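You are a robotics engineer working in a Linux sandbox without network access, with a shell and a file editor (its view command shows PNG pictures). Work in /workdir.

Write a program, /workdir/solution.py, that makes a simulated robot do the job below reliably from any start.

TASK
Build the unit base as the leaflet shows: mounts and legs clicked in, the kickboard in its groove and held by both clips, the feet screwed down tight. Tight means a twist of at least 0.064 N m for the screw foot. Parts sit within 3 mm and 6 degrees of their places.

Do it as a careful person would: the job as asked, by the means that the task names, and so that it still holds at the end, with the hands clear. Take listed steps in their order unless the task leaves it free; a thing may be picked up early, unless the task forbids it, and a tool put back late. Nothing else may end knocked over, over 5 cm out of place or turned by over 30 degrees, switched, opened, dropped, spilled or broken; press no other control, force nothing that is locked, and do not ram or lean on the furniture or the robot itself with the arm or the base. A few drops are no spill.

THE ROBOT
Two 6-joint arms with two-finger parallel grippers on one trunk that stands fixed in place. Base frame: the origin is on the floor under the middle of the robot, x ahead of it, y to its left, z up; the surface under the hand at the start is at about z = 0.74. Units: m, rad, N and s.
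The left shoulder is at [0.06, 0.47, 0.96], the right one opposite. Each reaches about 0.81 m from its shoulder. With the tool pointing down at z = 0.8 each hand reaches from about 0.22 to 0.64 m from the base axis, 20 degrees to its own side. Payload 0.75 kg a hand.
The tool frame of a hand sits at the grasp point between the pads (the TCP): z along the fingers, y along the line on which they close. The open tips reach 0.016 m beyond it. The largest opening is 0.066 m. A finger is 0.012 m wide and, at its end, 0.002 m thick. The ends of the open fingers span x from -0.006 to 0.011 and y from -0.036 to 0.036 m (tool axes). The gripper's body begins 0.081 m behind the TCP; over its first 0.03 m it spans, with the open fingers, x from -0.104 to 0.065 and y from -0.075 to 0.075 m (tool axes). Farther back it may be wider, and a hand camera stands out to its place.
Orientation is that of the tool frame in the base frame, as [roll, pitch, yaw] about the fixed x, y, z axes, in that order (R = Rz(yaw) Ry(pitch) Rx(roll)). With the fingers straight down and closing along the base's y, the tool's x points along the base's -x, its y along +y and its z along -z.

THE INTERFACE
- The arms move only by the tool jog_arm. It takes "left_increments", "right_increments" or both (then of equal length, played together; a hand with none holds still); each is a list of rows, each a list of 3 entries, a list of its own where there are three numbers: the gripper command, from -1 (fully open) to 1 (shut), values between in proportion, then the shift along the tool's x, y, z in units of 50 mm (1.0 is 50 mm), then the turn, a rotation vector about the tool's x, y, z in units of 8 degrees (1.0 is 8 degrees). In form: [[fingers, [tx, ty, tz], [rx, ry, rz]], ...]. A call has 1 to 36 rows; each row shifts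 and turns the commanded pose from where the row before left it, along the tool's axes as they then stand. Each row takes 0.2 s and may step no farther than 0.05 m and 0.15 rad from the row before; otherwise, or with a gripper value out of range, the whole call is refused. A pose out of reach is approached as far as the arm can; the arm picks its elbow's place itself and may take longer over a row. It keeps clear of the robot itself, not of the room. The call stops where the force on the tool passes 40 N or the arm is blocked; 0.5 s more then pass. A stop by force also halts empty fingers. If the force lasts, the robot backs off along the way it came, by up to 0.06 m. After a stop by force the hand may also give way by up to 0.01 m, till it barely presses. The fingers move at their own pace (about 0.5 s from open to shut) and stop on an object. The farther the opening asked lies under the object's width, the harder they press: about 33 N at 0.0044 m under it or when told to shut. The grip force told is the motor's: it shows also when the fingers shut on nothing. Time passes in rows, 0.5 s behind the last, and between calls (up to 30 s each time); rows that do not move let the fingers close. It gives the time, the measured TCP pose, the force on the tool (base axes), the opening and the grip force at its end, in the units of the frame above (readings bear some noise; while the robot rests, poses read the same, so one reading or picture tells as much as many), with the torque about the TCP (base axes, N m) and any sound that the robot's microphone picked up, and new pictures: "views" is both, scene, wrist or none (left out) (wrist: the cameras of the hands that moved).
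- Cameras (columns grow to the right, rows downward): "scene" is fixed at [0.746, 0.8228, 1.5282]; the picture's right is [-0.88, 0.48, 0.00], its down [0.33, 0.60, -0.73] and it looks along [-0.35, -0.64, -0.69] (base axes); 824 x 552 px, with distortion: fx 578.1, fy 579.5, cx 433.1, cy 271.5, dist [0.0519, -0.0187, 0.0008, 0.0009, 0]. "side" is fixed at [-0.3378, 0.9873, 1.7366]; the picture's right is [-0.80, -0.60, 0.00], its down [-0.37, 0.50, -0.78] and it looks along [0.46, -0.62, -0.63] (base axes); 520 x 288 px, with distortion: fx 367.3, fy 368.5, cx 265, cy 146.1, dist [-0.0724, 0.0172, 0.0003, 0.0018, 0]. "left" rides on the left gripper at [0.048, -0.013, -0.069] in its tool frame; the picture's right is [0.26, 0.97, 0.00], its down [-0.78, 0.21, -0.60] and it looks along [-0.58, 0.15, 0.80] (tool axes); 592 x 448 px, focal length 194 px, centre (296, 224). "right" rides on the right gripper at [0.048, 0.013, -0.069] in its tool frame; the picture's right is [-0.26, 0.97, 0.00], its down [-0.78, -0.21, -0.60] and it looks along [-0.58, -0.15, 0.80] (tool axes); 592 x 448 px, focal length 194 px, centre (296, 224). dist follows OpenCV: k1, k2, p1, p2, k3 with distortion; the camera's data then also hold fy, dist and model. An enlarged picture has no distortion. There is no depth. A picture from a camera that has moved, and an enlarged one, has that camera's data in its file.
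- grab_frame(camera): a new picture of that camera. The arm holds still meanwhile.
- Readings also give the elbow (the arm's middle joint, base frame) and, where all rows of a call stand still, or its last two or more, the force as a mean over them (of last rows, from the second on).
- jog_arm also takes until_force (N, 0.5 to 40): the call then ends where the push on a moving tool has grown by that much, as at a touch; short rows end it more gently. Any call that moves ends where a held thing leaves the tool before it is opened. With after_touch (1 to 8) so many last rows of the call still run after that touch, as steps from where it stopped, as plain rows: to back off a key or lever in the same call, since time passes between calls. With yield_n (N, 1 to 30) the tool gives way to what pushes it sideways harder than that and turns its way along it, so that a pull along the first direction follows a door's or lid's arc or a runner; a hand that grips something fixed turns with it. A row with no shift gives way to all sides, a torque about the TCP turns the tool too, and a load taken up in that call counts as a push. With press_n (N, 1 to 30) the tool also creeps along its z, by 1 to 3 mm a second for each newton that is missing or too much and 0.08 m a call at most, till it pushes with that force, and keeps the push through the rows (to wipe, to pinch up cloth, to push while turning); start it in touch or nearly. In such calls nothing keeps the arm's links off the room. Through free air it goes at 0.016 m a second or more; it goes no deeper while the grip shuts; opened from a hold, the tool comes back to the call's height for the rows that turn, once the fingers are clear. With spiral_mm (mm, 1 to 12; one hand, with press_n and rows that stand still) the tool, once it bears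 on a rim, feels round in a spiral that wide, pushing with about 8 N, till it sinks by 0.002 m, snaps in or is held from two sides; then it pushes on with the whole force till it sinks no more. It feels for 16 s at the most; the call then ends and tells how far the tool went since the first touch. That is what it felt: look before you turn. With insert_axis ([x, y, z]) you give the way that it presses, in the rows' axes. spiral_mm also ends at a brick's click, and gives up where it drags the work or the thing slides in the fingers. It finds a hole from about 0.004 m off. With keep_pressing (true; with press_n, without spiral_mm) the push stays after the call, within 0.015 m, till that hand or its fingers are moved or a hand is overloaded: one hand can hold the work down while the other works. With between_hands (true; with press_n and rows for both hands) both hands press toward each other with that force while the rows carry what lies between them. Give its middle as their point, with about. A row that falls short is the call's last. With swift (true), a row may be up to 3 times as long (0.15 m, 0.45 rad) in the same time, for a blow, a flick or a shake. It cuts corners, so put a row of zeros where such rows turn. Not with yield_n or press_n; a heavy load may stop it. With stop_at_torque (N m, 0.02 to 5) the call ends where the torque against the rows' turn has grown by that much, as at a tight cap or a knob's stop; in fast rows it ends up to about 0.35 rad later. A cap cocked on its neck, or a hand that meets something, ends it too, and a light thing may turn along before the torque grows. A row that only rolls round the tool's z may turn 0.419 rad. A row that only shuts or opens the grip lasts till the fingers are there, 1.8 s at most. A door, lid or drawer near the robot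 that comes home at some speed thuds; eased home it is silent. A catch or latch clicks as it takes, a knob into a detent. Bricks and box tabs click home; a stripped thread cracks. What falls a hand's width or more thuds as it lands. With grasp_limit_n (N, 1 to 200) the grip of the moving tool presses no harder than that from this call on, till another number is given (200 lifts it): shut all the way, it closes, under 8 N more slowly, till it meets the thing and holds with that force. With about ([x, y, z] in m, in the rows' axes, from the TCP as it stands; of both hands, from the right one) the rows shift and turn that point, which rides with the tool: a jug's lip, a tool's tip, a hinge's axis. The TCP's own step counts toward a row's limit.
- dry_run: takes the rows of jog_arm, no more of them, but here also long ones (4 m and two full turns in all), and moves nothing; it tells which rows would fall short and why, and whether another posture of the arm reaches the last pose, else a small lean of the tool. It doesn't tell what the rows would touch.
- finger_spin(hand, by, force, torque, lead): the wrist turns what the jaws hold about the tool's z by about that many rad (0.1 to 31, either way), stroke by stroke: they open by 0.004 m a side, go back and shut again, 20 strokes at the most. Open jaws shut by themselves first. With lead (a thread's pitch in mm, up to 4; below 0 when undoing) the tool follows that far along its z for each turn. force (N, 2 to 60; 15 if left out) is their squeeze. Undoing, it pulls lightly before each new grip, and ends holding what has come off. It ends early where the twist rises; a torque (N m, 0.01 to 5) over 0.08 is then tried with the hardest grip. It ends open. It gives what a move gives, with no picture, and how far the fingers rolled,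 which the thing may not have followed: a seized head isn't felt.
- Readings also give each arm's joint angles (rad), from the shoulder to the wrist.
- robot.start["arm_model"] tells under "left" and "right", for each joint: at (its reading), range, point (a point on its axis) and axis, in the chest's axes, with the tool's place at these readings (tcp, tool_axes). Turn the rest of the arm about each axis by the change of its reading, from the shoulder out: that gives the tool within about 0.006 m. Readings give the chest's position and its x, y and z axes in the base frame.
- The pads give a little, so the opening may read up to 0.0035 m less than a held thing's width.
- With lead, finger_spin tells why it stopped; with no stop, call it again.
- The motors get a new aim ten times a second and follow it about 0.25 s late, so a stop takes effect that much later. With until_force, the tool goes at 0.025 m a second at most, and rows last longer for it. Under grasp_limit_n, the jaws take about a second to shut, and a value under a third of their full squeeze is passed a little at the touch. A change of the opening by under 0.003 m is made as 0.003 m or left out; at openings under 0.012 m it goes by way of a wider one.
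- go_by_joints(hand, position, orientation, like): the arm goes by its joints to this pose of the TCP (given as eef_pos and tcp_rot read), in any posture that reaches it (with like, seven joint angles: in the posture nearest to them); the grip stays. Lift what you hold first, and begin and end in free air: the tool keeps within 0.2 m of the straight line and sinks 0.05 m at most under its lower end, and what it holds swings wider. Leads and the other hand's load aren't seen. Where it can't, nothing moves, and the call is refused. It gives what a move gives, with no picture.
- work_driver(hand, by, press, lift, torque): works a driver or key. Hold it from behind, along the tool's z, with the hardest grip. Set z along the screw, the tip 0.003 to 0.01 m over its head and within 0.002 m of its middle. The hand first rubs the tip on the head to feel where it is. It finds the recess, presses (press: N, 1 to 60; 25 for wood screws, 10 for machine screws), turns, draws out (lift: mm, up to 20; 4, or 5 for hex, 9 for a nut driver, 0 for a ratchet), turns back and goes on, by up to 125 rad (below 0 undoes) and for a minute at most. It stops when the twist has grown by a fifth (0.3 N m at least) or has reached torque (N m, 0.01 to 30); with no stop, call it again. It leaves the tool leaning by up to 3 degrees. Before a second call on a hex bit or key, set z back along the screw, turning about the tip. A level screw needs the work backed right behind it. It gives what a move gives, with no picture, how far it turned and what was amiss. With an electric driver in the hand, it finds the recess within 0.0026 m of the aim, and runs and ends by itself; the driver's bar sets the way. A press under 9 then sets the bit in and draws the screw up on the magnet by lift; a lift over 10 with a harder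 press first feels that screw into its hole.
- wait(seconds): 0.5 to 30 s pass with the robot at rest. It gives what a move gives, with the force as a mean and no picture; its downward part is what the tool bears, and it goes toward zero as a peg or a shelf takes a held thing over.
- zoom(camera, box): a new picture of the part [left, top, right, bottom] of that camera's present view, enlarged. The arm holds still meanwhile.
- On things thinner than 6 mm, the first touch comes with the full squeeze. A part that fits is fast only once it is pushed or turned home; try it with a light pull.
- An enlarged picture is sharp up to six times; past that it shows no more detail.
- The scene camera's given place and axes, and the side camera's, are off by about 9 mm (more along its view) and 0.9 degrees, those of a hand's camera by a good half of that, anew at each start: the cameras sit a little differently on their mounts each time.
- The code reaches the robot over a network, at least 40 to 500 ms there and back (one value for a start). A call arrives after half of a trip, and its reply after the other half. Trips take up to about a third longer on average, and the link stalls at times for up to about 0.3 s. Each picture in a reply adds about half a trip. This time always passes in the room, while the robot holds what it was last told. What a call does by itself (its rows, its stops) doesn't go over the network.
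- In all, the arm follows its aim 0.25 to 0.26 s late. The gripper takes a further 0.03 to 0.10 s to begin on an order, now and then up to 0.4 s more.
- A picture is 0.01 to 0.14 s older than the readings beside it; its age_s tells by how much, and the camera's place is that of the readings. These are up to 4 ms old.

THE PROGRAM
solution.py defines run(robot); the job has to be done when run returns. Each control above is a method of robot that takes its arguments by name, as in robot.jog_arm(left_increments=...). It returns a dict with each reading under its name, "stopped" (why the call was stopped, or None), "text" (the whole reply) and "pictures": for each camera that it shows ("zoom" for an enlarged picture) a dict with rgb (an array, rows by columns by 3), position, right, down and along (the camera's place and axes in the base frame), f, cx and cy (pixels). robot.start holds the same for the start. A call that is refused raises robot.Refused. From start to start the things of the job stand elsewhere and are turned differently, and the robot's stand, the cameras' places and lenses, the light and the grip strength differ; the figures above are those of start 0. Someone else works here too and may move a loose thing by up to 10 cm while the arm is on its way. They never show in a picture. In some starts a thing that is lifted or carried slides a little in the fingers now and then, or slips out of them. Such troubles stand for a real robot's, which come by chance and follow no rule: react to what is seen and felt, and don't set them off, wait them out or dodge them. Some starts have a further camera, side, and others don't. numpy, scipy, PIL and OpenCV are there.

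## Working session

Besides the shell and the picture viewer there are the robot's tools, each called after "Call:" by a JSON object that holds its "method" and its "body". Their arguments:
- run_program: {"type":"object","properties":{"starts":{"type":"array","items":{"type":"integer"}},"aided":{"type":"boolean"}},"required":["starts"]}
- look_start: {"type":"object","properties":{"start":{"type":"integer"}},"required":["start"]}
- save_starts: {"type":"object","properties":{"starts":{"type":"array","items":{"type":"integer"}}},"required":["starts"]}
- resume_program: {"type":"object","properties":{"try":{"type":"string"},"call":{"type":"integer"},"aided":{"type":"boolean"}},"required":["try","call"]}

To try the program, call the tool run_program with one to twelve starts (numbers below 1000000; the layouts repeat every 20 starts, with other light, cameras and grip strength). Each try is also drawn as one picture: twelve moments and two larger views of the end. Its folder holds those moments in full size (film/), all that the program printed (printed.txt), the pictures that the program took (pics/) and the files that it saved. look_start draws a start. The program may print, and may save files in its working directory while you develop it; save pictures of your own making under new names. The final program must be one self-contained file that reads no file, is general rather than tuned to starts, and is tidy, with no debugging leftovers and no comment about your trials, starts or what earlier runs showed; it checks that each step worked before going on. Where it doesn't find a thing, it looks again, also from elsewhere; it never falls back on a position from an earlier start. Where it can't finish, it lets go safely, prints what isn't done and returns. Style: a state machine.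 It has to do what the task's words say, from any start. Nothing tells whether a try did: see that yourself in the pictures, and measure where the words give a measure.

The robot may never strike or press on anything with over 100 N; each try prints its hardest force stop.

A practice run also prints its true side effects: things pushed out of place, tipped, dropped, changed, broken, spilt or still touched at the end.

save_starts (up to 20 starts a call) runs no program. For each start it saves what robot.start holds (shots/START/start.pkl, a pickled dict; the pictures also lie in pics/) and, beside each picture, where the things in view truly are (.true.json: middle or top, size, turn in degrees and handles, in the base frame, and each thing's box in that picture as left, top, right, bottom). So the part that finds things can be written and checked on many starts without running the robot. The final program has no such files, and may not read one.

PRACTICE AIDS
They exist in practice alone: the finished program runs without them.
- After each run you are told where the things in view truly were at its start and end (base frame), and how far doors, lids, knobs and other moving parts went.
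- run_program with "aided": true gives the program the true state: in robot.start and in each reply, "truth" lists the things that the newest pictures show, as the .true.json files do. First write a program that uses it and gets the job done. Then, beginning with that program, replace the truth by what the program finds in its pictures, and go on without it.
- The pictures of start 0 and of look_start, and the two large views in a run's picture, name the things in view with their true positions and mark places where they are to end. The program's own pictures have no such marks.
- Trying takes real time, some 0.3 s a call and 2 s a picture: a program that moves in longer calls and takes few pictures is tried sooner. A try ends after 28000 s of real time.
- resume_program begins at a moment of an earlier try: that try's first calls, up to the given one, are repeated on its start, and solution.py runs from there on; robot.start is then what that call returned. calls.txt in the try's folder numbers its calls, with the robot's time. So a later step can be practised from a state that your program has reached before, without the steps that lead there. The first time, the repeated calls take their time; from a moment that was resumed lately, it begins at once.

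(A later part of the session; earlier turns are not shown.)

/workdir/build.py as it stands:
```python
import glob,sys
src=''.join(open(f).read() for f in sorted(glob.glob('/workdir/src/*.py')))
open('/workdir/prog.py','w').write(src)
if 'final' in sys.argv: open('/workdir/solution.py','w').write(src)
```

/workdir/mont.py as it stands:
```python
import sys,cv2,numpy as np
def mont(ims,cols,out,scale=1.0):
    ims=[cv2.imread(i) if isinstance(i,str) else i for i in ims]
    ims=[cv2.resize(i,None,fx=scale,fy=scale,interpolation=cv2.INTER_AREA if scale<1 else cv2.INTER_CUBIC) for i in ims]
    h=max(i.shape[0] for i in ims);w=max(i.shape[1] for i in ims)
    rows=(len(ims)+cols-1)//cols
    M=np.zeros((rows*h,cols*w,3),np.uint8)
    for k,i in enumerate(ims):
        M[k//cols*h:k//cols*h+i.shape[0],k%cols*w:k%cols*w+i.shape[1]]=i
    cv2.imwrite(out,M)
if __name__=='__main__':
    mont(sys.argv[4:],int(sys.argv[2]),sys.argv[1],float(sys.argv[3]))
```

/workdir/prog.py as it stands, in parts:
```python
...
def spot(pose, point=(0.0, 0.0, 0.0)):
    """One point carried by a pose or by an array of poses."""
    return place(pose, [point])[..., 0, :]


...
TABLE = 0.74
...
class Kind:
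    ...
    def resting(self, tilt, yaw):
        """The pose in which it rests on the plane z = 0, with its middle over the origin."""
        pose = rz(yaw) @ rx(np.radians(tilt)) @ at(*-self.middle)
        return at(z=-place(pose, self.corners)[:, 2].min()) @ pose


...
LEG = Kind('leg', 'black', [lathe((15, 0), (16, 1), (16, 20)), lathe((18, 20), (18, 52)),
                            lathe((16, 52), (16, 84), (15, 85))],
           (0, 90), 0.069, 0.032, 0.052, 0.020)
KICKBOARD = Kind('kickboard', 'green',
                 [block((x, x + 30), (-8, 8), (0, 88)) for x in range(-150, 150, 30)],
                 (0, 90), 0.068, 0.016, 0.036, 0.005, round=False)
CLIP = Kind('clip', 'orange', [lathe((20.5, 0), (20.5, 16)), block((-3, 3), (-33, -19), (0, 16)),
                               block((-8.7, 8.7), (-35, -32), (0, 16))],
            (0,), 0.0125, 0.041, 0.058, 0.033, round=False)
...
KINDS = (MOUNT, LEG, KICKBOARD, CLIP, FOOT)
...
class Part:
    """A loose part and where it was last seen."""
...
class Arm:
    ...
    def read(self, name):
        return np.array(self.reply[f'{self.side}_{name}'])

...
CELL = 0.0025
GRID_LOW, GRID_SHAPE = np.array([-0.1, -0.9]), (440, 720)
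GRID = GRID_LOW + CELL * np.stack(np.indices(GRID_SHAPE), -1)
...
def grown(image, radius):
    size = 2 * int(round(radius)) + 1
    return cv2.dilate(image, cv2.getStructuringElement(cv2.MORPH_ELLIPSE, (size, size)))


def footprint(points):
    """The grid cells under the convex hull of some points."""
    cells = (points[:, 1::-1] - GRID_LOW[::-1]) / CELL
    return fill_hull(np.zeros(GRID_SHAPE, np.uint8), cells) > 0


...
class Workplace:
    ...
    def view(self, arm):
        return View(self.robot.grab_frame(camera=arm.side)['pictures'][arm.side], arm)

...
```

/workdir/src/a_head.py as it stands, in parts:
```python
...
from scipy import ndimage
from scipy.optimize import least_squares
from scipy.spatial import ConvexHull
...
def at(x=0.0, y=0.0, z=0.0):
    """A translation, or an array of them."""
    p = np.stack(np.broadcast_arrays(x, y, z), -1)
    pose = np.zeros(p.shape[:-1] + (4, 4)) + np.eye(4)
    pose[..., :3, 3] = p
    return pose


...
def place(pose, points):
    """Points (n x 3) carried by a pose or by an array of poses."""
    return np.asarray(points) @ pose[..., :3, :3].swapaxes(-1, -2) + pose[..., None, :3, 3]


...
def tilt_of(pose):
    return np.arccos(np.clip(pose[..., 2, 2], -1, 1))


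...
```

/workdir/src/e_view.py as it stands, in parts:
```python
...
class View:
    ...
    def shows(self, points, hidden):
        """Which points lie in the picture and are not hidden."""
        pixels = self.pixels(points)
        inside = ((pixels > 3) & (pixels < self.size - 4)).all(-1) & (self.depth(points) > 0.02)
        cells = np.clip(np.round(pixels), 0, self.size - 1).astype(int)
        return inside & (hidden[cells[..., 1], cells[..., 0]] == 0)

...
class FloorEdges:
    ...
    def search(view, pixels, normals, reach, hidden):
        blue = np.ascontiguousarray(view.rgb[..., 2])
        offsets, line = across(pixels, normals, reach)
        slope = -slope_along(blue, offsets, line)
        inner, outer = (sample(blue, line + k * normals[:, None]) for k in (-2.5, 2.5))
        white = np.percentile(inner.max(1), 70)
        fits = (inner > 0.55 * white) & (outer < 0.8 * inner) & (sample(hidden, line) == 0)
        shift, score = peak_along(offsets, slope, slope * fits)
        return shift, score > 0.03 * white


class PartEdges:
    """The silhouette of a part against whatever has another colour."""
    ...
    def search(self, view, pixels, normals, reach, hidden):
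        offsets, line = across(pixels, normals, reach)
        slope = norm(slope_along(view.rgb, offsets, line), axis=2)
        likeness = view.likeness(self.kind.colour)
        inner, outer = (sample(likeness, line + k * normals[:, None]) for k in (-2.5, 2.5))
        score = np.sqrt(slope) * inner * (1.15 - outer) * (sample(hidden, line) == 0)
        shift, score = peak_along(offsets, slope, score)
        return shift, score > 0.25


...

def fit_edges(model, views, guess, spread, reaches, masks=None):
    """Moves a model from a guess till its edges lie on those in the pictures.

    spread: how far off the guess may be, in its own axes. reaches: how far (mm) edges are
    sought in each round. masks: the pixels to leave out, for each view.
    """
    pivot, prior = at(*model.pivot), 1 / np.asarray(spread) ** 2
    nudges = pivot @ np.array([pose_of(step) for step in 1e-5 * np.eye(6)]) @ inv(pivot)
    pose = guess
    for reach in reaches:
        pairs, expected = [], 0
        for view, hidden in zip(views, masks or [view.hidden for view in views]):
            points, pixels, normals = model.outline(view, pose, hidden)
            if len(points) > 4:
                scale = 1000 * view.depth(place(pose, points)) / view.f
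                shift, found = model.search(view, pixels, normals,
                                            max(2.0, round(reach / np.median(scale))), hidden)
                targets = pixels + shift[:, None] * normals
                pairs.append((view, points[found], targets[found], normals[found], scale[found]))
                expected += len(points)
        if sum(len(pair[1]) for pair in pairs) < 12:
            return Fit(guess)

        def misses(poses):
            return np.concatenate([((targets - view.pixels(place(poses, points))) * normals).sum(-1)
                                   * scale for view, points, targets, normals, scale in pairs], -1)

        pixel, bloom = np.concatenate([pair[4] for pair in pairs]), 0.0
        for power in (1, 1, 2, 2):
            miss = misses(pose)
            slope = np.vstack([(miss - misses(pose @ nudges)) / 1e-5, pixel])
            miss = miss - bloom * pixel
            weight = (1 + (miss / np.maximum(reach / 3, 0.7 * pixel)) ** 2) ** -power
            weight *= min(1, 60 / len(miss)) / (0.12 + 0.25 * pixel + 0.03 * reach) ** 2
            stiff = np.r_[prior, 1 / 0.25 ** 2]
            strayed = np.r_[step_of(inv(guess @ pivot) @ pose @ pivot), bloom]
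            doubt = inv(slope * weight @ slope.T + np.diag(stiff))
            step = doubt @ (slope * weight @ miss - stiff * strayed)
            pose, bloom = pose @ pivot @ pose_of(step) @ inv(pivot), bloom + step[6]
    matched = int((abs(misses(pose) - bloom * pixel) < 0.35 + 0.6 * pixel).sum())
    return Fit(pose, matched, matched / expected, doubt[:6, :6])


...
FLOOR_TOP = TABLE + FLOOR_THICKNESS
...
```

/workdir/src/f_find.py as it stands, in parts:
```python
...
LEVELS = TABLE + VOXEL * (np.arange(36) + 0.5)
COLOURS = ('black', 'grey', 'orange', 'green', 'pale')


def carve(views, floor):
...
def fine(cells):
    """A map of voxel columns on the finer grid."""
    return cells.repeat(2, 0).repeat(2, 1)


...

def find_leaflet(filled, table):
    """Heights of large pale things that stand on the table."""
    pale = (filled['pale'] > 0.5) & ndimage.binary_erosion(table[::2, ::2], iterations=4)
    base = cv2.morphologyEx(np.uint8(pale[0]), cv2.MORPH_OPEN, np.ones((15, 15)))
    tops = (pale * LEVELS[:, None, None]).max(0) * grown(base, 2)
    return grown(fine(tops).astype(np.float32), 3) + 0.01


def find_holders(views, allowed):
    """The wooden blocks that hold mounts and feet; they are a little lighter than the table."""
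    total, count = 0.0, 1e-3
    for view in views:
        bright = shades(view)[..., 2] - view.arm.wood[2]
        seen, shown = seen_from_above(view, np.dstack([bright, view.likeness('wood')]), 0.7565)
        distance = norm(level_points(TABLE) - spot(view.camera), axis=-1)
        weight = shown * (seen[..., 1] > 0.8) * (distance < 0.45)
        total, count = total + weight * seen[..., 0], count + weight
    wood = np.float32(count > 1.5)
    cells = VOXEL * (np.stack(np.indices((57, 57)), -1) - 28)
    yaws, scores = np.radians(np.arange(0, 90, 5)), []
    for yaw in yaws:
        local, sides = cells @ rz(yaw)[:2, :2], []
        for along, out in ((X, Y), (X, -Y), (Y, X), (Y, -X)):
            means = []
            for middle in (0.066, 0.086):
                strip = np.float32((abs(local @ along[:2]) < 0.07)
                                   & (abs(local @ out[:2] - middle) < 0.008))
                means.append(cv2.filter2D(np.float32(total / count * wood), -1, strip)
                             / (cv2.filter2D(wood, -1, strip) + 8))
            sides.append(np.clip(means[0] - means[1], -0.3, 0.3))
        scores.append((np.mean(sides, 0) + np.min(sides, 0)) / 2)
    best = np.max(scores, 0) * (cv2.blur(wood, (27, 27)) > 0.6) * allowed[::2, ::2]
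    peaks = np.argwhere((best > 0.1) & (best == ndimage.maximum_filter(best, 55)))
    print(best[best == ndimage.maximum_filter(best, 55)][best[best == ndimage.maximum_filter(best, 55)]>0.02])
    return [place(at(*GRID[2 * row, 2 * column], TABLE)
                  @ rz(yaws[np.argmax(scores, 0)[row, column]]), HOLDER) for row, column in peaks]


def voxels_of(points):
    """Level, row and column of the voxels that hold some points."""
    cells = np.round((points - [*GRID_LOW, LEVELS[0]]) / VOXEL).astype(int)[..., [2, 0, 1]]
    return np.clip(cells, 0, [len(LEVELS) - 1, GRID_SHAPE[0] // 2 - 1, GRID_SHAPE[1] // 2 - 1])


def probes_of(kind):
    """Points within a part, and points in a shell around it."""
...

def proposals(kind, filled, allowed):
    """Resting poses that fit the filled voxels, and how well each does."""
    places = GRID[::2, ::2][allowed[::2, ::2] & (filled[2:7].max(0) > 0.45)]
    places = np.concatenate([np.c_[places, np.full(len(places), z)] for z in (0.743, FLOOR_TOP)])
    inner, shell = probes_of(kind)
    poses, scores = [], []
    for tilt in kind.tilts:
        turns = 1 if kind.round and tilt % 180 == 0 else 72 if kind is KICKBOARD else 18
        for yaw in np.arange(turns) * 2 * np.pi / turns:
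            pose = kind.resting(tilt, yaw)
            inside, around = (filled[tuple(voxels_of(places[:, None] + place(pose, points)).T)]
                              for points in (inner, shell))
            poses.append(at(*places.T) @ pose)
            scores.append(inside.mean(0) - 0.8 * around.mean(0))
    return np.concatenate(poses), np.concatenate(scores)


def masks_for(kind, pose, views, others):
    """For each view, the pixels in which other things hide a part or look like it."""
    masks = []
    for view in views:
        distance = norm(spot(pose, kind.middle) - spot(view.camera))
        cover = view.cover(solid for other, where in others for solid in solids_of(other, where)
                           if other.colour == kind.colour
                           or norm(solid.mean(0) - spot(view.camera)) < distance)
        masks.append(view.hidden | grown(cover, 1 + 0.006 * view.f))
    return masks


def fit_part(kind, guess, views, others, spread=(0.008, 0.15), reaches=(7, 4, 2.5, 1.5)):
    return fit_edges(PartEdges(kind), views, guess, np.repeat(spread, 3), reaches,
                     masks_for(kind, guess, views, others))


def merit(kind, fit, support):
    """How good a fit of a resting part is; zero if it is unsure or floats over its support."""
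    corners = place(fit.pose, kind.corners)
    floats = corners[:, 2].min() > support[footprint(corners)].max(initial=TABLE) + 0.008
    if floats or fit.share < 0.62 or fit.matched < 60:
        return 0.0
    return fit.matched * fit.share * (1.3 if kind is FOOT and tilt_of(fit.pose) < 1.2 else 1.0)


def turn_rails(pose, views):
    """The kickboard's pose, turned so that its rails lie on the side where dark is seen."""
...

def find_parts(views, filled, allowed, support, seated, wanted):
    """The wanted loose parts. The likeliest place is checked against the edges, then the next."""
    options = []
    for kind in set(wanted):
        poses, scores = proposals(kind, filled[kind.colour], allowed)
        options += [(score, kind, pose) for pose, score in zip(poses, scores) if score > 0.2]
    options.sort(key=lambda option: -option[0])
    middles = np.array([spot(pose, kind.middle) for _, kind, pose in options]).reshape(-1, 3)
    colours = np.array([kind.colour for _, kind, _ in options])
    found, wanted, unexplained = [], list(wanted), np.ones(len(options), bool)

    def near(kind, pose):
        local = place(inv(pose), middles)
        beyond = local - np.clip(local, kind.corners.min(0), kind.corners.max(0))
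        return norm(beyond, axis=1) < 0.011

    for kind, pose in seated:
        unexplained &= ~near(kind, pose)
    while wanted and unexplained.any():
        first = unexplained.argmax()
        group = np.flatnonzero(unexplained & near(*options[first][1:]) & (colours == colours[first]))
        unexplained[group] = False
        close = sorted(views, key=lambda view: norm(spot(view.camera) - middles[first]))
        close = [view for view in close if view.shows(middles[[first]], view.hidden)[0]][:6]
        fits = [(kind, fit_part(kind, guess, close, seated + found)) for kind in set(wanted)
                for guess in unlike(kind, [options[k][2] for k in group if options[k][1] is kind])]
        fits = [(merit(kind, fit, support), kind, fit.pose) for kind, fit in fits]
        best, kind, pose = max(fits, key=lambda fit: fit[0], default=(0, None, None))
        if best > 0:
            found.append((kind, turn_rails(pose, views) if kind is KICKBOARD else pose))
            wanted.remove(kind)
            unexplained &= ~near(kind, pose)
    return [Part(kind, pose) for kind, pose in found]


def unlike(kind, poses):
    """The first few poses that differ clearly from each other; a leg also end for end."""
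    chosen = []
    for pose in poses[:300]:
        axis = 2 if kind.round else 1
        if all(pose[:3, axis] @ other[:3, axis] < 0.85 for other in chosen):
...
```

View /workdir/v/a.png

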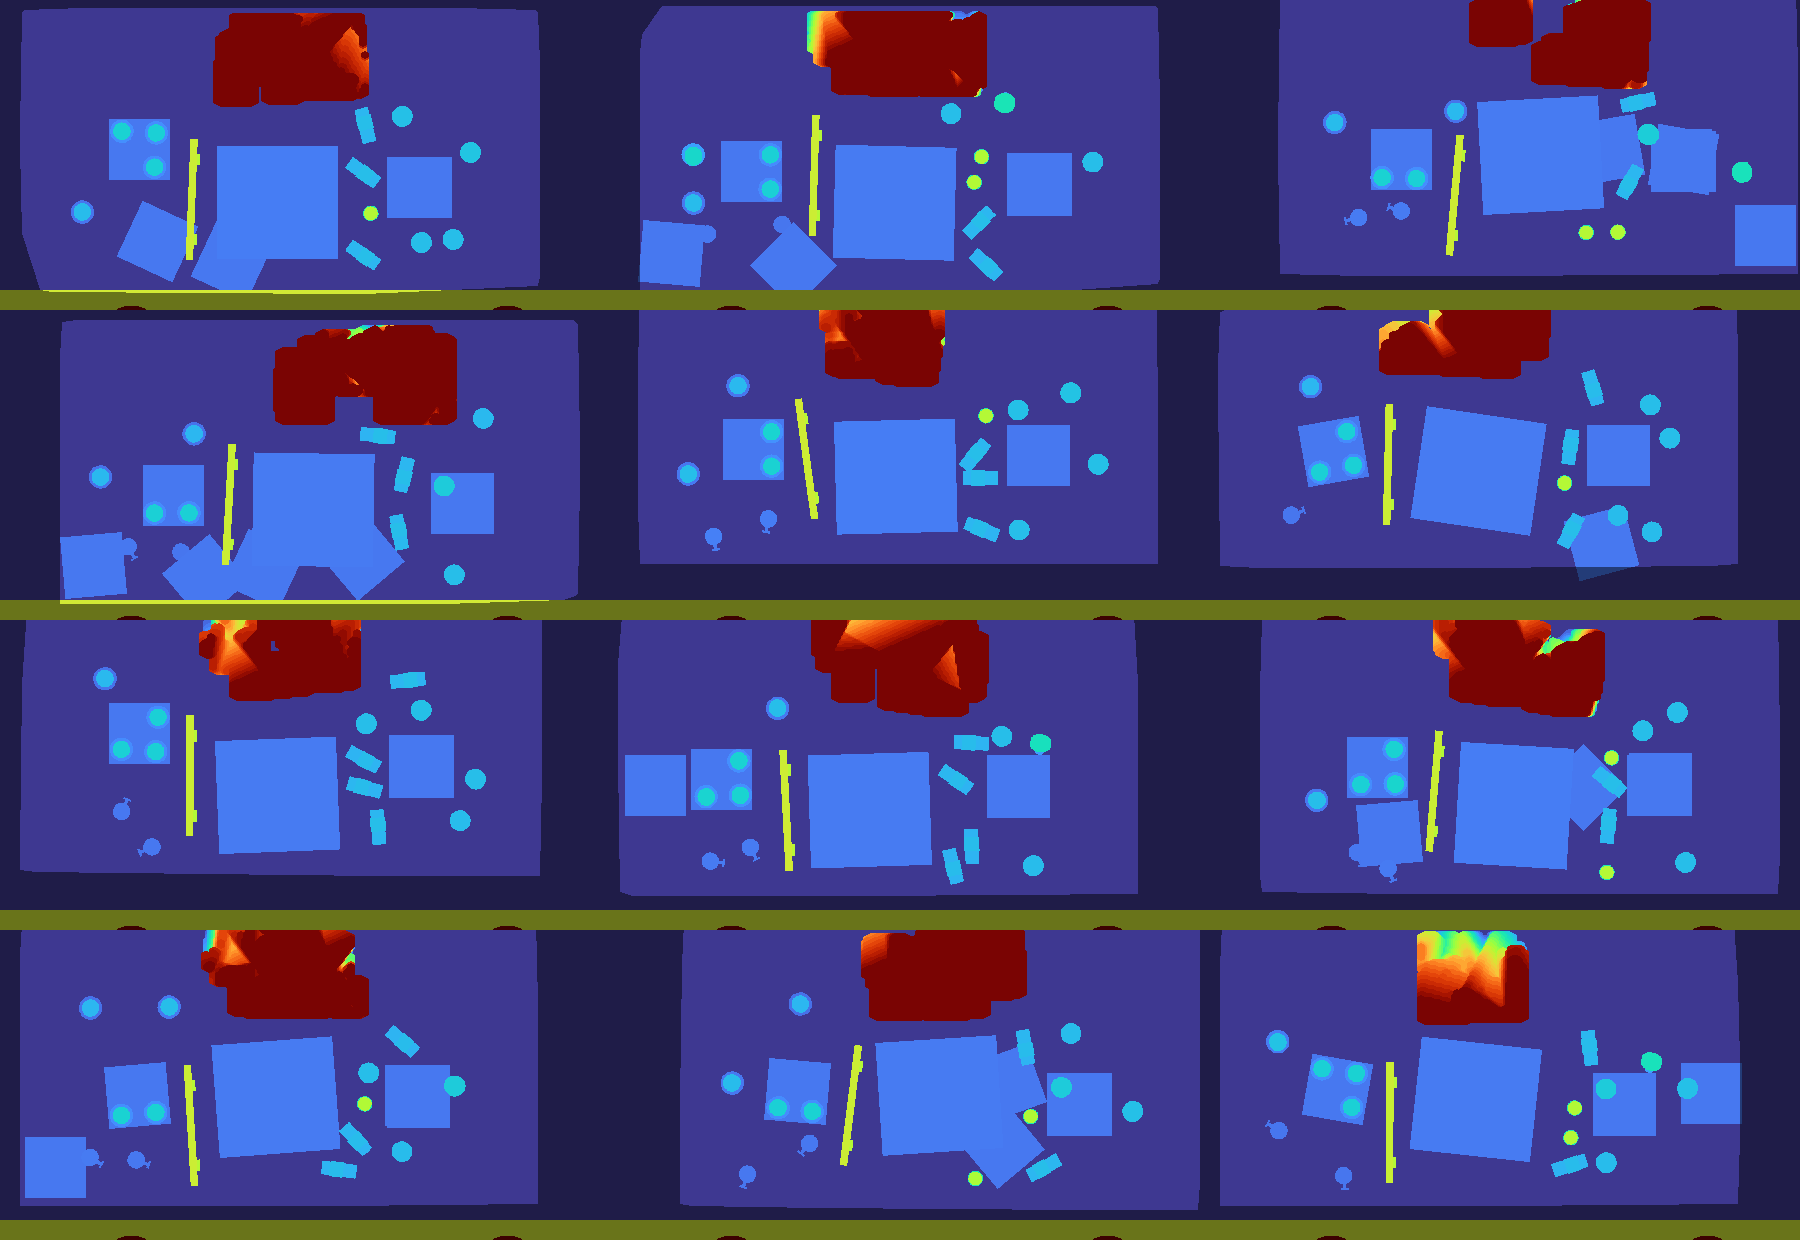

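```bash
cd /workdir; export OMP_NUM_THREADS=1 OPENBLAS_NUM_THREADS=1
python3 - <<'E'
p='/workdir/src/e_view.py';s=open(p).read()
s=s.replace('''def fit_edges(model, views, guess, spread, reaches, masks=None):
    """Moves a model from a guess till its edges lie on those in the pictures.

    spread: how far off the guess may be, in its own axes. reaches: how far (mm) edges are
    sought in each round. masks: the pixels to leave out, for each view.
    """
    pivot, prior = at(*model.pivot), 1 / np.asarray(spread) ** 2
''','''def fit_edges(model, views, guess, spread, reaches, masks=None, axes=np.eye(4)):
    """Moves a model from a guess till its edges lie on those in the pictures.

    spread: how far off the guess may be, along and about the axes. reaches: how far (mm) edges
    are sought in each round. masks: the pixels to leave out, for each view.
    """
    pivot, turn = at(*model.pivot), np.kron(np.eye(2), (inv(axes) @ guess)[:3, :3])
    stiff = block_diag(turn.T / np.square(spread) @ turn, 1 / 0.25 ** 2)
''')
s=s.replace("            stiff = np.r_[prior, 1 / 0.25 ** 2]\n","").replace("np.diag(stiff))","stiff)").replace("stiff * strayed","stiff @ strayed")
open(p,'w').write(s)
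p='/workdir/src/a_head.py';s=open(p).read()
s=s.replace("from scipy.optimize","from scipy.linalg import block_diag\nfrom scipy.optimize")
open(p,'w').write(s)
p='/workdir/src/f_find.py';s=open(p).read()
s=s.replace('''def fit_part(kind, guess, views, others, spread=(0.008, 0.15), reaches=(7, 4, 2.5, 1.5)):
    return fit_edges(PartEdges(kind), views, guess, np.repeat(spread, 3), reaches,
                     masks_for(kind, guess, views, others))
''','''def fit_part(kind, guess, views, others, spread, reaches=(7, 4, 2.5, 1.5), axes=np.eye(4)):
    return fit_edges(PartEdges(kind), views, guess, spread, reaches,
                     masks_for(kind, guess, views, others), axes)
''')
s=s.replace("COLOURS = ('black', 'grey', 'orange', 'green', 'pale')\n","COLOURS = ('black', 'grey', 'orange', 'green', 'pale')\nAT_REST = (0.01, 0.01, 0.004, 0.004, 0.004, 0.3)\n")
s=s.replace("fit_part(kind, guess, close, seated + found)) for kind in set(wanted)\n                for guess","fit_part(kind, guess, close, seated + found, AT_REST))\n                for kind in set(wanted)\n                for guess")
s=s.replace("        fits = [(merit(","        if DEBUG: print((middles[first]*1e3).round(),[(k.name,round(np.degrees(tilt_of(f.pose))),f.matched,round(f.share,2),round(merit(k,f,support)),round(1e3*place(f.pose,k.corners)[:,2].min())) for k,f in fits])\n        fits = [(merit(")
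s=s.replace("    print(best[best == ndimage.maximum_filter(best, 55)][best[best == ndimage.maximum_filter(best, 55)]>0.02])\n","")
s=s.replace("sides.append(np.clip(means[0] - means[1], -0.3, 0.3))","sides.append(np.tanh((means[0] - means[1]) / 0.3))")
s=s.replace("""    peaks = np.argwhere((best > 0.1) & (best == ndimage.maximum_filter(best, 55)))
""","""    peaks = np.argwhere((best > 0.42) & (best == ndimage.maximum_filter(best, 55)))
    peaks = sorted(peaks, key=lambda peak: best[tuple(peak)])[-2:]
""")
s+="DEBUG=False\n"
open(p,'w').write(s)
E
python3 build.py
python3 dev/det.py 102 | awk 'NR<24' > /tmp/a & python3 dev/det.py 109 | awk 'NR<24' > /tmp/b; wait; cat /tmp/a /tmp/b
```

```text
[ 555. -325.  768.] [('foot', 90, 109, 0.37, 0, 743), ('foot', 180, 186, 0.64, 119, 761), ('foot', 90, 112, 0.39, 0, 743), ('foot', 0, 193, 0.69, 172, 742), ('foot', 90, 145, 0.51, 0, 744), ('foot', 90, 97, 0.34, 0, 743)]
[450. 250. 768.] [('leg', 90, 68, 0.13, 0, 755), ('leg', 90, 76, 0.14, 0, 757), ('leg', 0, 98, 0.2, 0, 739), ('leg', 180, 99, 0.21, 0, 742), ('leg', 90, 61, 0.12, 0, 747), ('leg', 90, 74, 0.14, 0, 746), ('mount', 109, 110, 0.3, 0, 747), ('mount', 27, 172, 0.45, 0, 742), ('mount', 27, 191, 0.48, 0, 747), ('mount', 109, 132, 0.35, 0, 743), ('mount', 109, 141, 0.36, 0, 741), ('mount', 109, 114, 0.32, 0, 746)]
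[455. 340. 768.] [('leg', 0, 70, 0.18, 0, 727), ('leg', 180, 64, 0.16, 0, 732), ('leg', 90, 48, 0.12, 0, 751), ('leg', 90, 75, 0.18, 0, 742), ('leg', 90, 66, 0.17, 0, 744), ('leg', 90, 86, 0.24, 0, 743), ('mount', 109, 110, 0.34, 0, 746), ('mount', 27, 145, 0.47, 0, 744), ('mount', 27, 149, 0.52, 0, 743), ('mount', 109, 112, 0.37, 0, 744), ('mount', 109, 102, 0.32, 0, 742), ('mount', 109, 92, 0.28, 0, 743)]
[ 305. -345.  768.] [('foot', 90, 184, 0.45, 0, 743), ('foot', 90, 178, 0.43, 0, 744), ('foot', 180, 305, 0.75, 0, 760), ('foot', 90, 172, 0.42, 0, 742), ('foot', 90, 128, 0.32, 0, 742), ('foot', 90, 144, 0.35, 0, 743)]
[590. 460. 762.] [('leg', 90, 67, 0.18, 0, 746), ('leg', 90, 64, 0.17, 0, 743), ('leg', 0, 49, 0.12, 0, 746), ('leg', 180, 57, 0.14, 0, 745), ('leg', 90, 65, 0.17, 0, 743), ('leg', 90, 82, 0.21, 0, 742), ('mount', 27, 173, 0.56, 0, 744), ('mount', 109, 97, 0.35, 0, 739), ('mount', 109, 87, 0.32, 0, 736), ('mount', 27, 132, 0.48, 0, 740), ('mount', 109, 141, 0.49, 0, 732), ('mount', 27, 127, 0.48, 0, 740)]
[ 465. -560.  768.] [('foot', 90, 132, 0.37, 0, 741), ('foot', 90, 143, 0.39, 0, 743), ('foot', 90, 139, 0.39, 0, 744), ('foot', 90, 149, 0.41, 0, 741), ('foot', 52, 200, 0.55, 0, 744), ('foot', 90, 134, 0.37, 0, 743)]
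[410. 160. 787.] [('kickboard', 0, 884, 0.85, 750, 745), ('kickboard', 0, 883, 0.85, 748, 745)]
[ 280. -475.  768.] [('foot', 90, 157, 0.36, 0, 741), ('foot', 90, 147, 0.33, 0, 744), ('foot', 90, 152, 0.35, 0, 743), ('foot', 180, 357, 0.8, 0, 760), ('foot', 90, 161, 0.36, 0, 744), ('foot', 90, 138, 0.31, 0, 743)]
[ 315. -245.  800.] [('leg', 0, 348, 0.55, 0, 744), ('leg', 180, 394, 0.63, 248, 741), ('leg', 90, 120, 0.18, 0, 759), ('leg', 90, 149, 0.22, 0, 759), ('leg', 90, 92, 0.14, 0, 758), ('leg', 90, 101, 0.15, 0, 755), ('mount', 109, 99, 0.2, 0, 757), ('mount', 109, 99, 0.21, 0, 754), ('mount', 109, 91, 0.19, 0, 756), ('mount', 109, 103, 0.21, 0, 761), ('mount', 109, 83, 0.18, 0, 755), ('mount', 109, 97, 0.2, 0, 757)]
[620. 160. 760.] [('leg', 90, 66, 0.15, 0, 740), ('leg', 90, 57, 0.12, 0, 743), ('leg', 90, 79, 0.16, 0, 742), ('leg', 90, 76, 0.16, 0, 742), ('leg', 90, 73, 0.15, 0, 743), ('leg', 90, 81, 0.18, 0, 742), ('mount', 0, 288, 0.83, 239, 740), ('mount', 109, 99, 0.31, 0, 737), ('mount', 109, 102, 0.29, 0, 736), ('mount', 109, 69, 0.2, 0, 737), ('mount', 109, 115, 0.32, 0, 739), ('mount', 109, 136, 0.37, 0, 737)]
[ 445. -275.  761.] [('leg', 90, 344, 0.76, 261, 740), ('leg', 90, 386, 0.89, 342, 741), ('leg', 90, 66, 0.15, 0, 741), ('leg', 90, 67, 0.16, 0, 740), ('mount', 27, 84, 0.25, 0, 738), ('mount', 27, 83, 0.27, 0, 737), ('mount', 109, 83, 0.25, 0, 732), ('mount', 180, 46, 0.15, 0, 740), ('mount', 109, 74, 0.25, 0, 738), ('mount', 109, 69, 0.21, 0, 738)]
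[ 315. -165.  800.] [('leg', 0, 387, 0.82, 317, 741), ('leg', 180, 330, 0.7, 232, 741), ('leg', 90, 90, 0.18, 0, 755), ('leg', 90, 92, 0.19, 0, 757), ('leg', 90, 115, 0.23, 0, 757), ('leg', 90, 111, 0.22, 0, 757), ('mount', 109, 87, 0.23, 0, 756), ('mount', 109, 91, 0.25, 0, 752), ('mount', 109, 95, 0.25, 0, 757), ('mount', 109, 93, 0.25, 0, 758), ('mount', 109, 75, 0.2, 0, 758), ('mount', 109, 89, 0.23, 0, 758)]
[ 640. -295.  761.] [('leg', 90, 287, 0.79, 226, 740), ('leg', 90, 328, 0.89, 293, 740), ('leg', 90, 279, 0.77, 214, 740), ('leg', 90, 328, 0.91, 297, 740), ('mount', 180, 56, 0.2, 0, 740), ('mount', 27, 71, 0.26, 0, 742), ('mount', 109, 56, 0.22, 0, 735), ('mount', 27, 82, 0.3, 0, 738), ('mount', 109, 72, 0.28, 0, 737), ('mount', 109, 92, 0.34, 0, 743)]
[ 300. -315.  768.] [('foot', 90, 158, 0.41, 0, 743), ('foot', 90, 123, 0.33, 0, 742), ('foot', 52, 131, 0.35, 0, 742), ('foot', 90, 91, 0.26, 0, 743), ('foot', 90, 62, 0.15, 0, 754), ('foot', 52, 123, 0.35, 0, 741)]
[ 285. -505.  768.] [('foot', 90, 125, 0.29, 0, 742), ('foot', 90, 120, 0.27, 0, 740), ('foot', 52, 147, 0.35, 0, 741), ('foot', 90, 148, 0.33, 0, 744), ('foot', 52, 148, 0.35, 0, 739), ('foot', 90, 107, 0.25, 0, 743)]
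[370. 295. 751.] [('clip', 0, 346, 0.9, 313, 741), ('clip', 0, 226, 0.62, 0, 741), ('clip', 0, 249, 0.64, 159, 741), ('clip', 0, 82, 0.22, 0, 738), ('clip', 0, 217, 0.57, 0, 741), ('clip', 0, 226, 0.58, 0, 741)]
[ 490. -545.  768.] [('foot', 90, 79, 0.22, 0, 735), ('foot', 52, 124, 0.36, 0, 738), ('foot', 90, 84, 0.24, 0, 736), ('foot', 90, 98, 0.28, 0, 737)]
[ 215. -670.  768.] [('foot', 90, 41, 0.23, 0, 741), ('foot', 90, 51, 0.31, 0, 757), ('foot', 52, 35, 0.2, 0, 737), ('foot', 90, 26, 0.15, 0, 741), ('foot', 52, 53, 0.29, 0, 759), ('foot', 52, 51, 0.29, 0, 760)]
[215. 525. 783.] [('foot', 90, 138, 0.36, 0, 757), ('foot', 90, 147, 0.37, 0, 757), ('foot', 90, 134, 0.33, 0, 756), ('foot', 52, 132, 0.34, 0, 757), ('foot', 52, 157, 0.38, 0, 760), ('foot', 90, 143, 0.36, 0, 759)]
[765. 120. 768.] [('foot', 90, 54, 0.2, 0, 743), ('foot', 90, 53, 0.19, 0, 741), ('foot', 90, 65, 0.29, 0, 741), ('foot', 52, 34, 0.12, 0, 742), ('foot', 90, 64, 0.23, 0, 741), ('foot', 52, 53, 0.19, 0, 745)]
[215. 480. 783.] [('foot', 90, 145, 0.33, 0, 754), ('foot', 90, 134, 0.3, 0, 757), ('foot', 90, 132, 0.3, 0, 758), ('foot', 52, 137, 0.32, 0, 759), ('foot', 52, 152, 0.35, 0, 756), ('foot', 90, 124, 0.28, 0, 758)]
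[ 220. -600.  783.] [('foot', 90, 39, 0.2, 0, 756), ('foot', 52, 36, 0.2, 0, 742), ('foot', 90, 34, 0.17, 0, 744), ('foot', 90, 50, 0.25, 0, 761), ('foot', 52, 38, 0.2, 0, 757), ('foot', 52, 49, 0.24, 0, 758)]
[ 220. -495.  783.] [('foot', 90, 82, 0.26, 0, 751), ('foot', 90, 77, 0.25, 0, 756), ('foot', 52, 80, 0.26, 0, 756), ('foot', 52, 74, 0.24, 0, 758), ('foot', 90, 62, 0.21, 0, 757)]
[ 345. -260.  768.] [('foot', 90, 142, 0.37, 0, 744), ('foot', 90, 149, 0.38, 0, 743), ('foot', 90, 161, 0.38, 0, 743), ('foot', 90, 158, 0.4, 0, 743), ('foot', 90, 179, 0.43, 0, 745), ('foot', 0, 323, 0.86, 361, 740)]
[595. 365. 768.] [('leg', 90, 80, 0.18, 0, 756), ('leg', 90, 52, 0.12, 0, 760), ('leg', 0, 39, 0.09, 0, 734), ('leg', 180, 40, 0.09, 0, 742), ('leg', 90, 47, 0.11, 0, 754), ('leg', 90, 43, 0.1, 0, 754), ('mount', 109, 64, 0.2, 0, 743), ('mount', 27, 107, 0.34, 0, 741), ('mount', 109, 73, 0.23, 0, 744), ('mount', 109, 71, 0.23, 0, 739), ('mount', 109, 107, 0.32, 0, 745), ('mount', 27, 147, 0.41, 0, 749)]
[505. 365. 768.] [('leg', 0, 57, 0.13, 0, 739), ('leg', 180, 72, 0.17, 0, 741), ('leg', 90, 62, 0.15, 0, 756), ('leg', 90, 55, 0.13, 0, 760), ('leg', 90, 65, 0.15, 0, 745), ('leg', 90, 68, 0.17, 0, 747), ('mount', 109, 85, 0.27, 0, 744), ('mount', 27, 133, 0.4, 0, 743), ('mount', 109, 72, 0.23, 0, 745), ('mount', 27, 194, 0.51, 0, 750), ('mount', 109, 98, 0.3, 0, 743), ('mount', 109, 125, 0.36, 0, 743)]
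[490. 575. 768.] [('leg', 90, 57, 0.11, 0, 749), ('leg', 90, 55, 0.11, 0, 749), ('leg', 0, 95, 0.18, 0, 744), ('leg', 180, 98, 0.19, 0, 747), ('leg', 90, 67, 0.13, 0, 741), ('leg', 90, 64, 0.13, 0, 743), ('mount', 109, 91, 0.25, 0, 741), ('mount', 109, 100, 0.28, 0, 740), ('mount', 109, 113, 0.3, 0, 737), ('mount', 27, 179, 0.47, 0, 739), ('mount', 27, 223, 0.55, 0, 742), ('mount', 109, 154, 0.41, 0, 737)]
[ 515. -445.  776.] [('foot', 180, 239, 0.8, 0, 761), ('foot', 90, 92, 0.29, 0, 739), ('foot', 0, 240, 0.79, 246, 741), ('foot', 52, 111, 0.37, 0, 752), ('foot', 90, 84, 0.28, 0, 746), ('foot', 52, 123, 0.43, 0, 748)]
[ 680. -380.  768.] [('foot', 90, 110, 0.37, 0, 744), ('foot', 90, 118, 0.42, 0, 744), ('foot', 0, 235, 0.82, 251, 741), ('foot', 180, 220, 0.76, 0, 761), ('foot', 52, 79, 0.28, 0, 745), ('foot', 90, 120, 0.42, 0, 744)]
[ 640. -250.  768.] [('foot', 90, 94, 0.42, 0, 743), ('foot', 90, 89, 0.41, 0, 743), ('foot', 0, 168, 0.76, 166, 741), ('foot', 52, 69, 0.33, 0, 747), ('foot', 90, 89, 0.41, 0, 745), ('foot', 52, 73, 0.33, 0, 745)]
[ 350. -160.  761.] [('leg', 90, 428, 0.72, 306, 740), ('leg', 90, 514, 0.86, 440, 740), ('leg', 90, 81, 0.15, 0, 742), ('leg', 90, 82, 0.14, 0, 743), ('leg', 0, 90, 0.16, 0, 746), ('leg', 180, 88, 0.17, 0, 746), ('mount', 109, 81, 0.18, 0, 743), ('mount', 27, 75, 0.18, 0, 743), ('mount', 109, 77, 0.18, 0, 742), ('mount', 27, 78, 0.17, 0, 744), ('mount', 109, 108, 0.24, 0, 747), ('mount', 109, 86, 0.2, 0, 742)]
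[700. 450. 768.] [('leg', 90, 53, 0.13, 0, 745), ('leg', 90, 72, 0.18, 0, 747), ('leg', 90, 56, 0.15, 0, 744), ('leg', 90, 42, 0.11, 0, 744), ('leg', 90, 55, 0.14, 0, 739), ('leg', 90, 61, 0.16, 0, 740), ('mount', 109, 96, 0.36, 0, 738), ('mount', 27, 89, 0.35, 0, 741), ('mount', 109, 66, 0.25, 0, 738), ('mount', 109, 79, 0.3, 0, 736), ('mount', 27, 170, 0.59, 0, 740), ('mount', 27, 105, 0.39, 0, 738)]
[ 480. -155.  761.] [('leg', 90, 339, 0.68, 232, 740), ('leg', 90, 401, 0.81, 324, 740), ('leg', 90, 164, 0.31, 0, 745), ('leg', 90, 176, 0.33, 0, 744), ('leg', 90, 109, 0.21, 0, 741), ('leg', 90, 99, 0.19, 0, 740), ('mount', 109, 77, 0.23, 0, 740), ('mount', 27, 70, 0.19, 0, 737), ('mount', 27, 80, 0.23, 0, 743), ('mount', 109, 71, 0.22, 0, 742), ('mount', 180, 77, 0.24, 0, 739), ('mount', 109, 103, 0.24, 0, 740)]
[ 630. -165.  800.] [('leg', 0, 260, 0.84, 219, 741), ('leg', 180, 237, 0.78, 185, 741), ('leg', 90, 50, 0.17, 0, 760), ('leg', 90, 60, 0.22, 0, 760), ('leg', 90, 65, 0.23, 0, 759), ('leg', 90, 68, 0.24, 0, 756), ('mount', 109, 46, 0.21, 0, 756), ('mount', 109, 47, 0.22, 0, 754), ('mount', 109, 58, 0.25, 0, 755), ('mount', 109, 52, 0.23, 0, 758), ('mount', 109, 48, 0.21, 0, 758), ('mount', 109, 43, 0.19, 0, 755)]
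[ 535. -140.  761.] [('leg', 90, 270, 0.67, 180, 741), ('leg', 90, 333, 0.81, 270, 741), ('leg', 90, 120, 0.34, 0, 741), ('leg', 90, 116, 0.32, 0, 742), ('leg', 90, 48, 0.18, 0, 742), ('leg', 90, 57, 0.22, 0, 742), ('mount', 27, 82, 0.25, 0, 743), ('mount', 180, 82, 0.25, 0, 742), ('mount', 109, 90, 0.29, 0, 735), ('mount', 109, 62, 0.21, 0, 740), ('mount', 109, 55, 0.17, 0, 736), ('mount', 27, 55, 0.16, 0, 744)]
[525. 285. 802.] [('kickboard', 0, 880, 0.79, 693, 745), ('kickboard', 0, 878, 0.79, 690, 745)]
[375. 380. 751.] [('clip', 0, 211, 0.79, 166, 742), ('clip', 0, 149, 0.56, 0, 742), ('clip', 0, 140, 0.55, 0, 742), ('clip', 0, 161, 0.6, 0, 742), ('clip', 0, 145, 0.56, 0, 742), ('clip', 0, 143, 0.55, 0, 742)]
[505. 690. 776.] []
[600. 695. 783.] []
[315. 700. 768.] []
[ 700. -595.  768.] []
[760. 240. 776.] []
[350. 700. 768.] []
[ 480. -125.  800.] []
[310. 515. 751.] [('clip', 0, 68, 0.22, 0, 741), ('clip', 0, 79, 0.24, 0, 741), ('clip', 0, 235, 0.74, 173, 742), ('clip', 0, 43, 0.13, 0, 741), ('clip', 0, 42, 0.13, 0, 740), ('clip', 0, 40, 0.12, 0, 739)]
[ 600. -595.  768.] []
```

```bash
cd /workdir; export OMP_NUM_THREADS=1 OPENBLAS_NUM_THREADS=1
python3 - <<'E'
p='/workdir/src/e_view.py';s=open(p).read()
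s=s.replace("        return shift, score > 0.03 * white\n","        return shift, score > 0.03 * white, len(pixels)\n")
s=s.replace("""        return shift, score > 0.25
""","""        blends = (score <= 0.25) & (outer[:, len(offsets) // 2] > 0.5)
        return shift, score > 0.25, len(pixels) - 0.6 * blends.sum()
""")
s=s.replace("""                shift, found = model.search(view, pixels, normals,
                                            max(2.0, round(reach / np.median(scale))), hidden)
""","""                shift, found, count = model.search(
                    view, pixels, normals, max(2.0, round(reach / np.median(scale))), hidden)
""").replace("expected += len(points)","expected += count")
open(p,'w').write(s)
p='/workdir/src/f_find.py';s=open(p).read()
i=s.index('def proposals');j=s.index('def masks_for')
s=s[:i]+'''def proposals(kind, tilt, filled, allowed):
    """(score, pose) for the ways in which a part at some tilt fits the filled voxels."""
    places = GRID[::2, ::2][allowed[::2, ::2] & (filled[2:7].max(0) > 0.4)]
    places = np.concatenate([np.c_[places, np.full(len(places), z)] for z in (0.743, FLOOR_TOP)])
    turns = 1 if kind.round and tilt % 180 == 0 else 72 if kind is KICKBOARD else 18
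    inner, shell = probes_of(kind)
    for yaw in np.arange(turns) * 2 * np.pi / turns:
        pose = kind.resting(tilt, yaw)
        inside, around = (filled[tuple(voxels_of(places[:, None] + place(pose, points)).T)]
                          for points in (inner, shell))
        scores = inside.mean(0) - 0.7 * around.mean(0)
        yield from zip(scores[scores > 0.17], at(*places[scores > 0.17].T) @ pose)


def unlike(kind, poses):
    """The first few poses that differ clearly from each other; a leg also end for end."""
    chosen, axis = [], 2 if kind.round else 1
    for pose in poses[:300]:
        if all(pose[:3, axis] @ other[:3, axis] < 0.85 or abs(pose - other)[2, 3] > 0.01
               for other in chosen):
            chosen += [pose, pose @ kind.flip] if kind is LEG else [pose]
    return chosen[:10 if kind is CLIP else 4]


'''+s[j:]
s=s.replace("if floats or fit.share < 0.62 or","if floats or fit.share < least or").replace("def merit(kind, fit, support):","def merit(kind, fit, support, least):")
i=s.index('def find_parts')
s=s[:i]+'''def find_parts(views, filled, allowed, support, seated, wanted):
    """The wanted loose parts. The likeliest place is checked against the edges, then the next."""
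    ways = [(kind, tilt) for kind in KINDS if kind in wanted for tilt in kind.tilts]
    options = sorted(((score, way, pose) for way in ways
                      for score, pose in proposals(*way, filled[way[0].colour], allowed)),
                     key=lambda option: -option[0])
    middles = np.array([spot(pose, way[0].middle) for _, way, pose in options]).reshape(-1, 3)
    colours = np.array([way[0].colour for _, way, _ in options])
    found, wanted = [], list(wanted)

    def near(kind, pose):
        local = place(inv(pose), middles)
        beyond = local - np.clip(local, kind.corners.min(0), kind.corners.max(0))
        return norm(beyond, axis=1) < 0.011

    def best_fit(group, least):
        middle = middles[group[:1]]
        close = sorted((view for view in views if view.shows(middle, view.hidden)[0]),
                       key=lambda view: norm(spot(view.camera) - middle))[:6]
        fits = [(way[0], fit_part(way[0], guess, close, seated + found, AT_REST))
                for way in ways if way[0] in wanted
                for guess in unlike(way[0], [options[k][2] for k in group if options[k][1] == way])]
        if DEBUG and fits: print((middle*1e3).round(),[(k.name,round(np.degrees(tilt_of(f.pose))),f.matched,round(f.share,2),round(merit(k,f,support,least)),round(1e3*place(f.pose,k.corners)[:,2].min())) for k,f in sorted(fits,key=lambda f:-f[1].matched)[:3]])
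        return max(((merit(kind, fit, support, least), kind, fit.pose) for kind, fit in fits),
                   key=lambda entry: entry[0], default=(0, None, None))

    for least in (0.72, 0.55):
        unexplained = np.ones(len(options), bool)
        for kind, pose in seated + found:
            unexplained &= ~near(kind, pose)
        for _ in range(len(wanted) + 8):
            unexplained &= np.isin(colours, [kind.colour for kind in wanted])
            if not unexplained.any():
                break
            _, (kind, _), pose = options[unexplained.argmax()]
            group = np.flatnonzero(unexplained & near(kind, pose) & (colours == kind.colour))
            unexplained[group] = False
            worth, kind, pose = best_fit(group, least)
            if worth > 0:
                found.append((kind, turn_rails(pose, views) if kind is KICKBOARD else pose))
                wanted.remove(kind)
                unexplained &= ~near(kind, pose)
    return [Part(kind, pose) for kind, pose in found]
DEBUG=False
'''
i=s.index('def find_leaflet');j=s.index('def find_holders')
s=s[:i]+'''def find_leaflet(filled, table):
    """Heights over the large pale thing on the table: a tent that rises from its near edge."""
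    pale = (filled['pale'][0] > 0.4) & ndimage.binary_erosion(table[::2, ::2], iterations=4)
    base = fine(cv2.morphologyEx(np.uint8(pale), cv2.MORPH_OPEN, np.ones((13, 13)))) > 0
    if not base.any():
        return np.zeros(GRID_SHAPE)
    depth = CELL * np.cumsum(grown(np.uint8(footprint(GRID[base])), 4), 0, dtype=float)
    return np.minimum(TABLE + 2 * depth, 0.94)


'''+s[j:]
open(p,'w').write(s)
E
python3 build.py
python3 dev/det.py 0 101 102 106 109 110 > /tmp/a & python3 dev/det.py 111 112 113 114 118 119 > /tmp/b; wait; cat /tmp/a /tmp/b; python3 mont.py v/a.png 3 1 v/h{0,101,102,106,109,110,111,112,113,114,118,119}.png
```

```text
0 9.7 2.0 18.6s 2 []
101 9.4 1.9 14.8s 2 []
102 9.2 1.9 16.8s 2 ['foot off 2.7mm 10deg [ 562. -325.  741.]']
106 9.6 2.0 13.8s 2 []
109 9.2 2.0 15.5s 2 ['clip off 4.7mm 1deg [329. 513. 740.]', 'mount off 5.0mm 0deg [484. 577. 740.]', 'leg off 1.3mm 89deg [ 522. -152.  758.]', 'mount off 4.4mm 0deg [705. 455. 740.]', 'leg off 1.2mm 90deg [ 564. -106.  758.]']
110 8.8 1.9 14.7s 2 []
111 9.7 2.0 16.6s 2 []
112 9.4 1.9 14.3s 2 []
113 8.9 2.0 13.2s 2 ['foot off 4.3mm 0deg [ 664. -397.  740.]']
114 9.1 1.9 16.0s 2 ['foot off 1.7mm 11deg [ 509. -337.  741.]']
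118 8.9 1.9 15.1s 2 ['MISS foot [ 506. -355.  743.]', 'EXTRA foot [ 506. -356.  800.]']
119 8.9 1.8 15.6s 2 []
```

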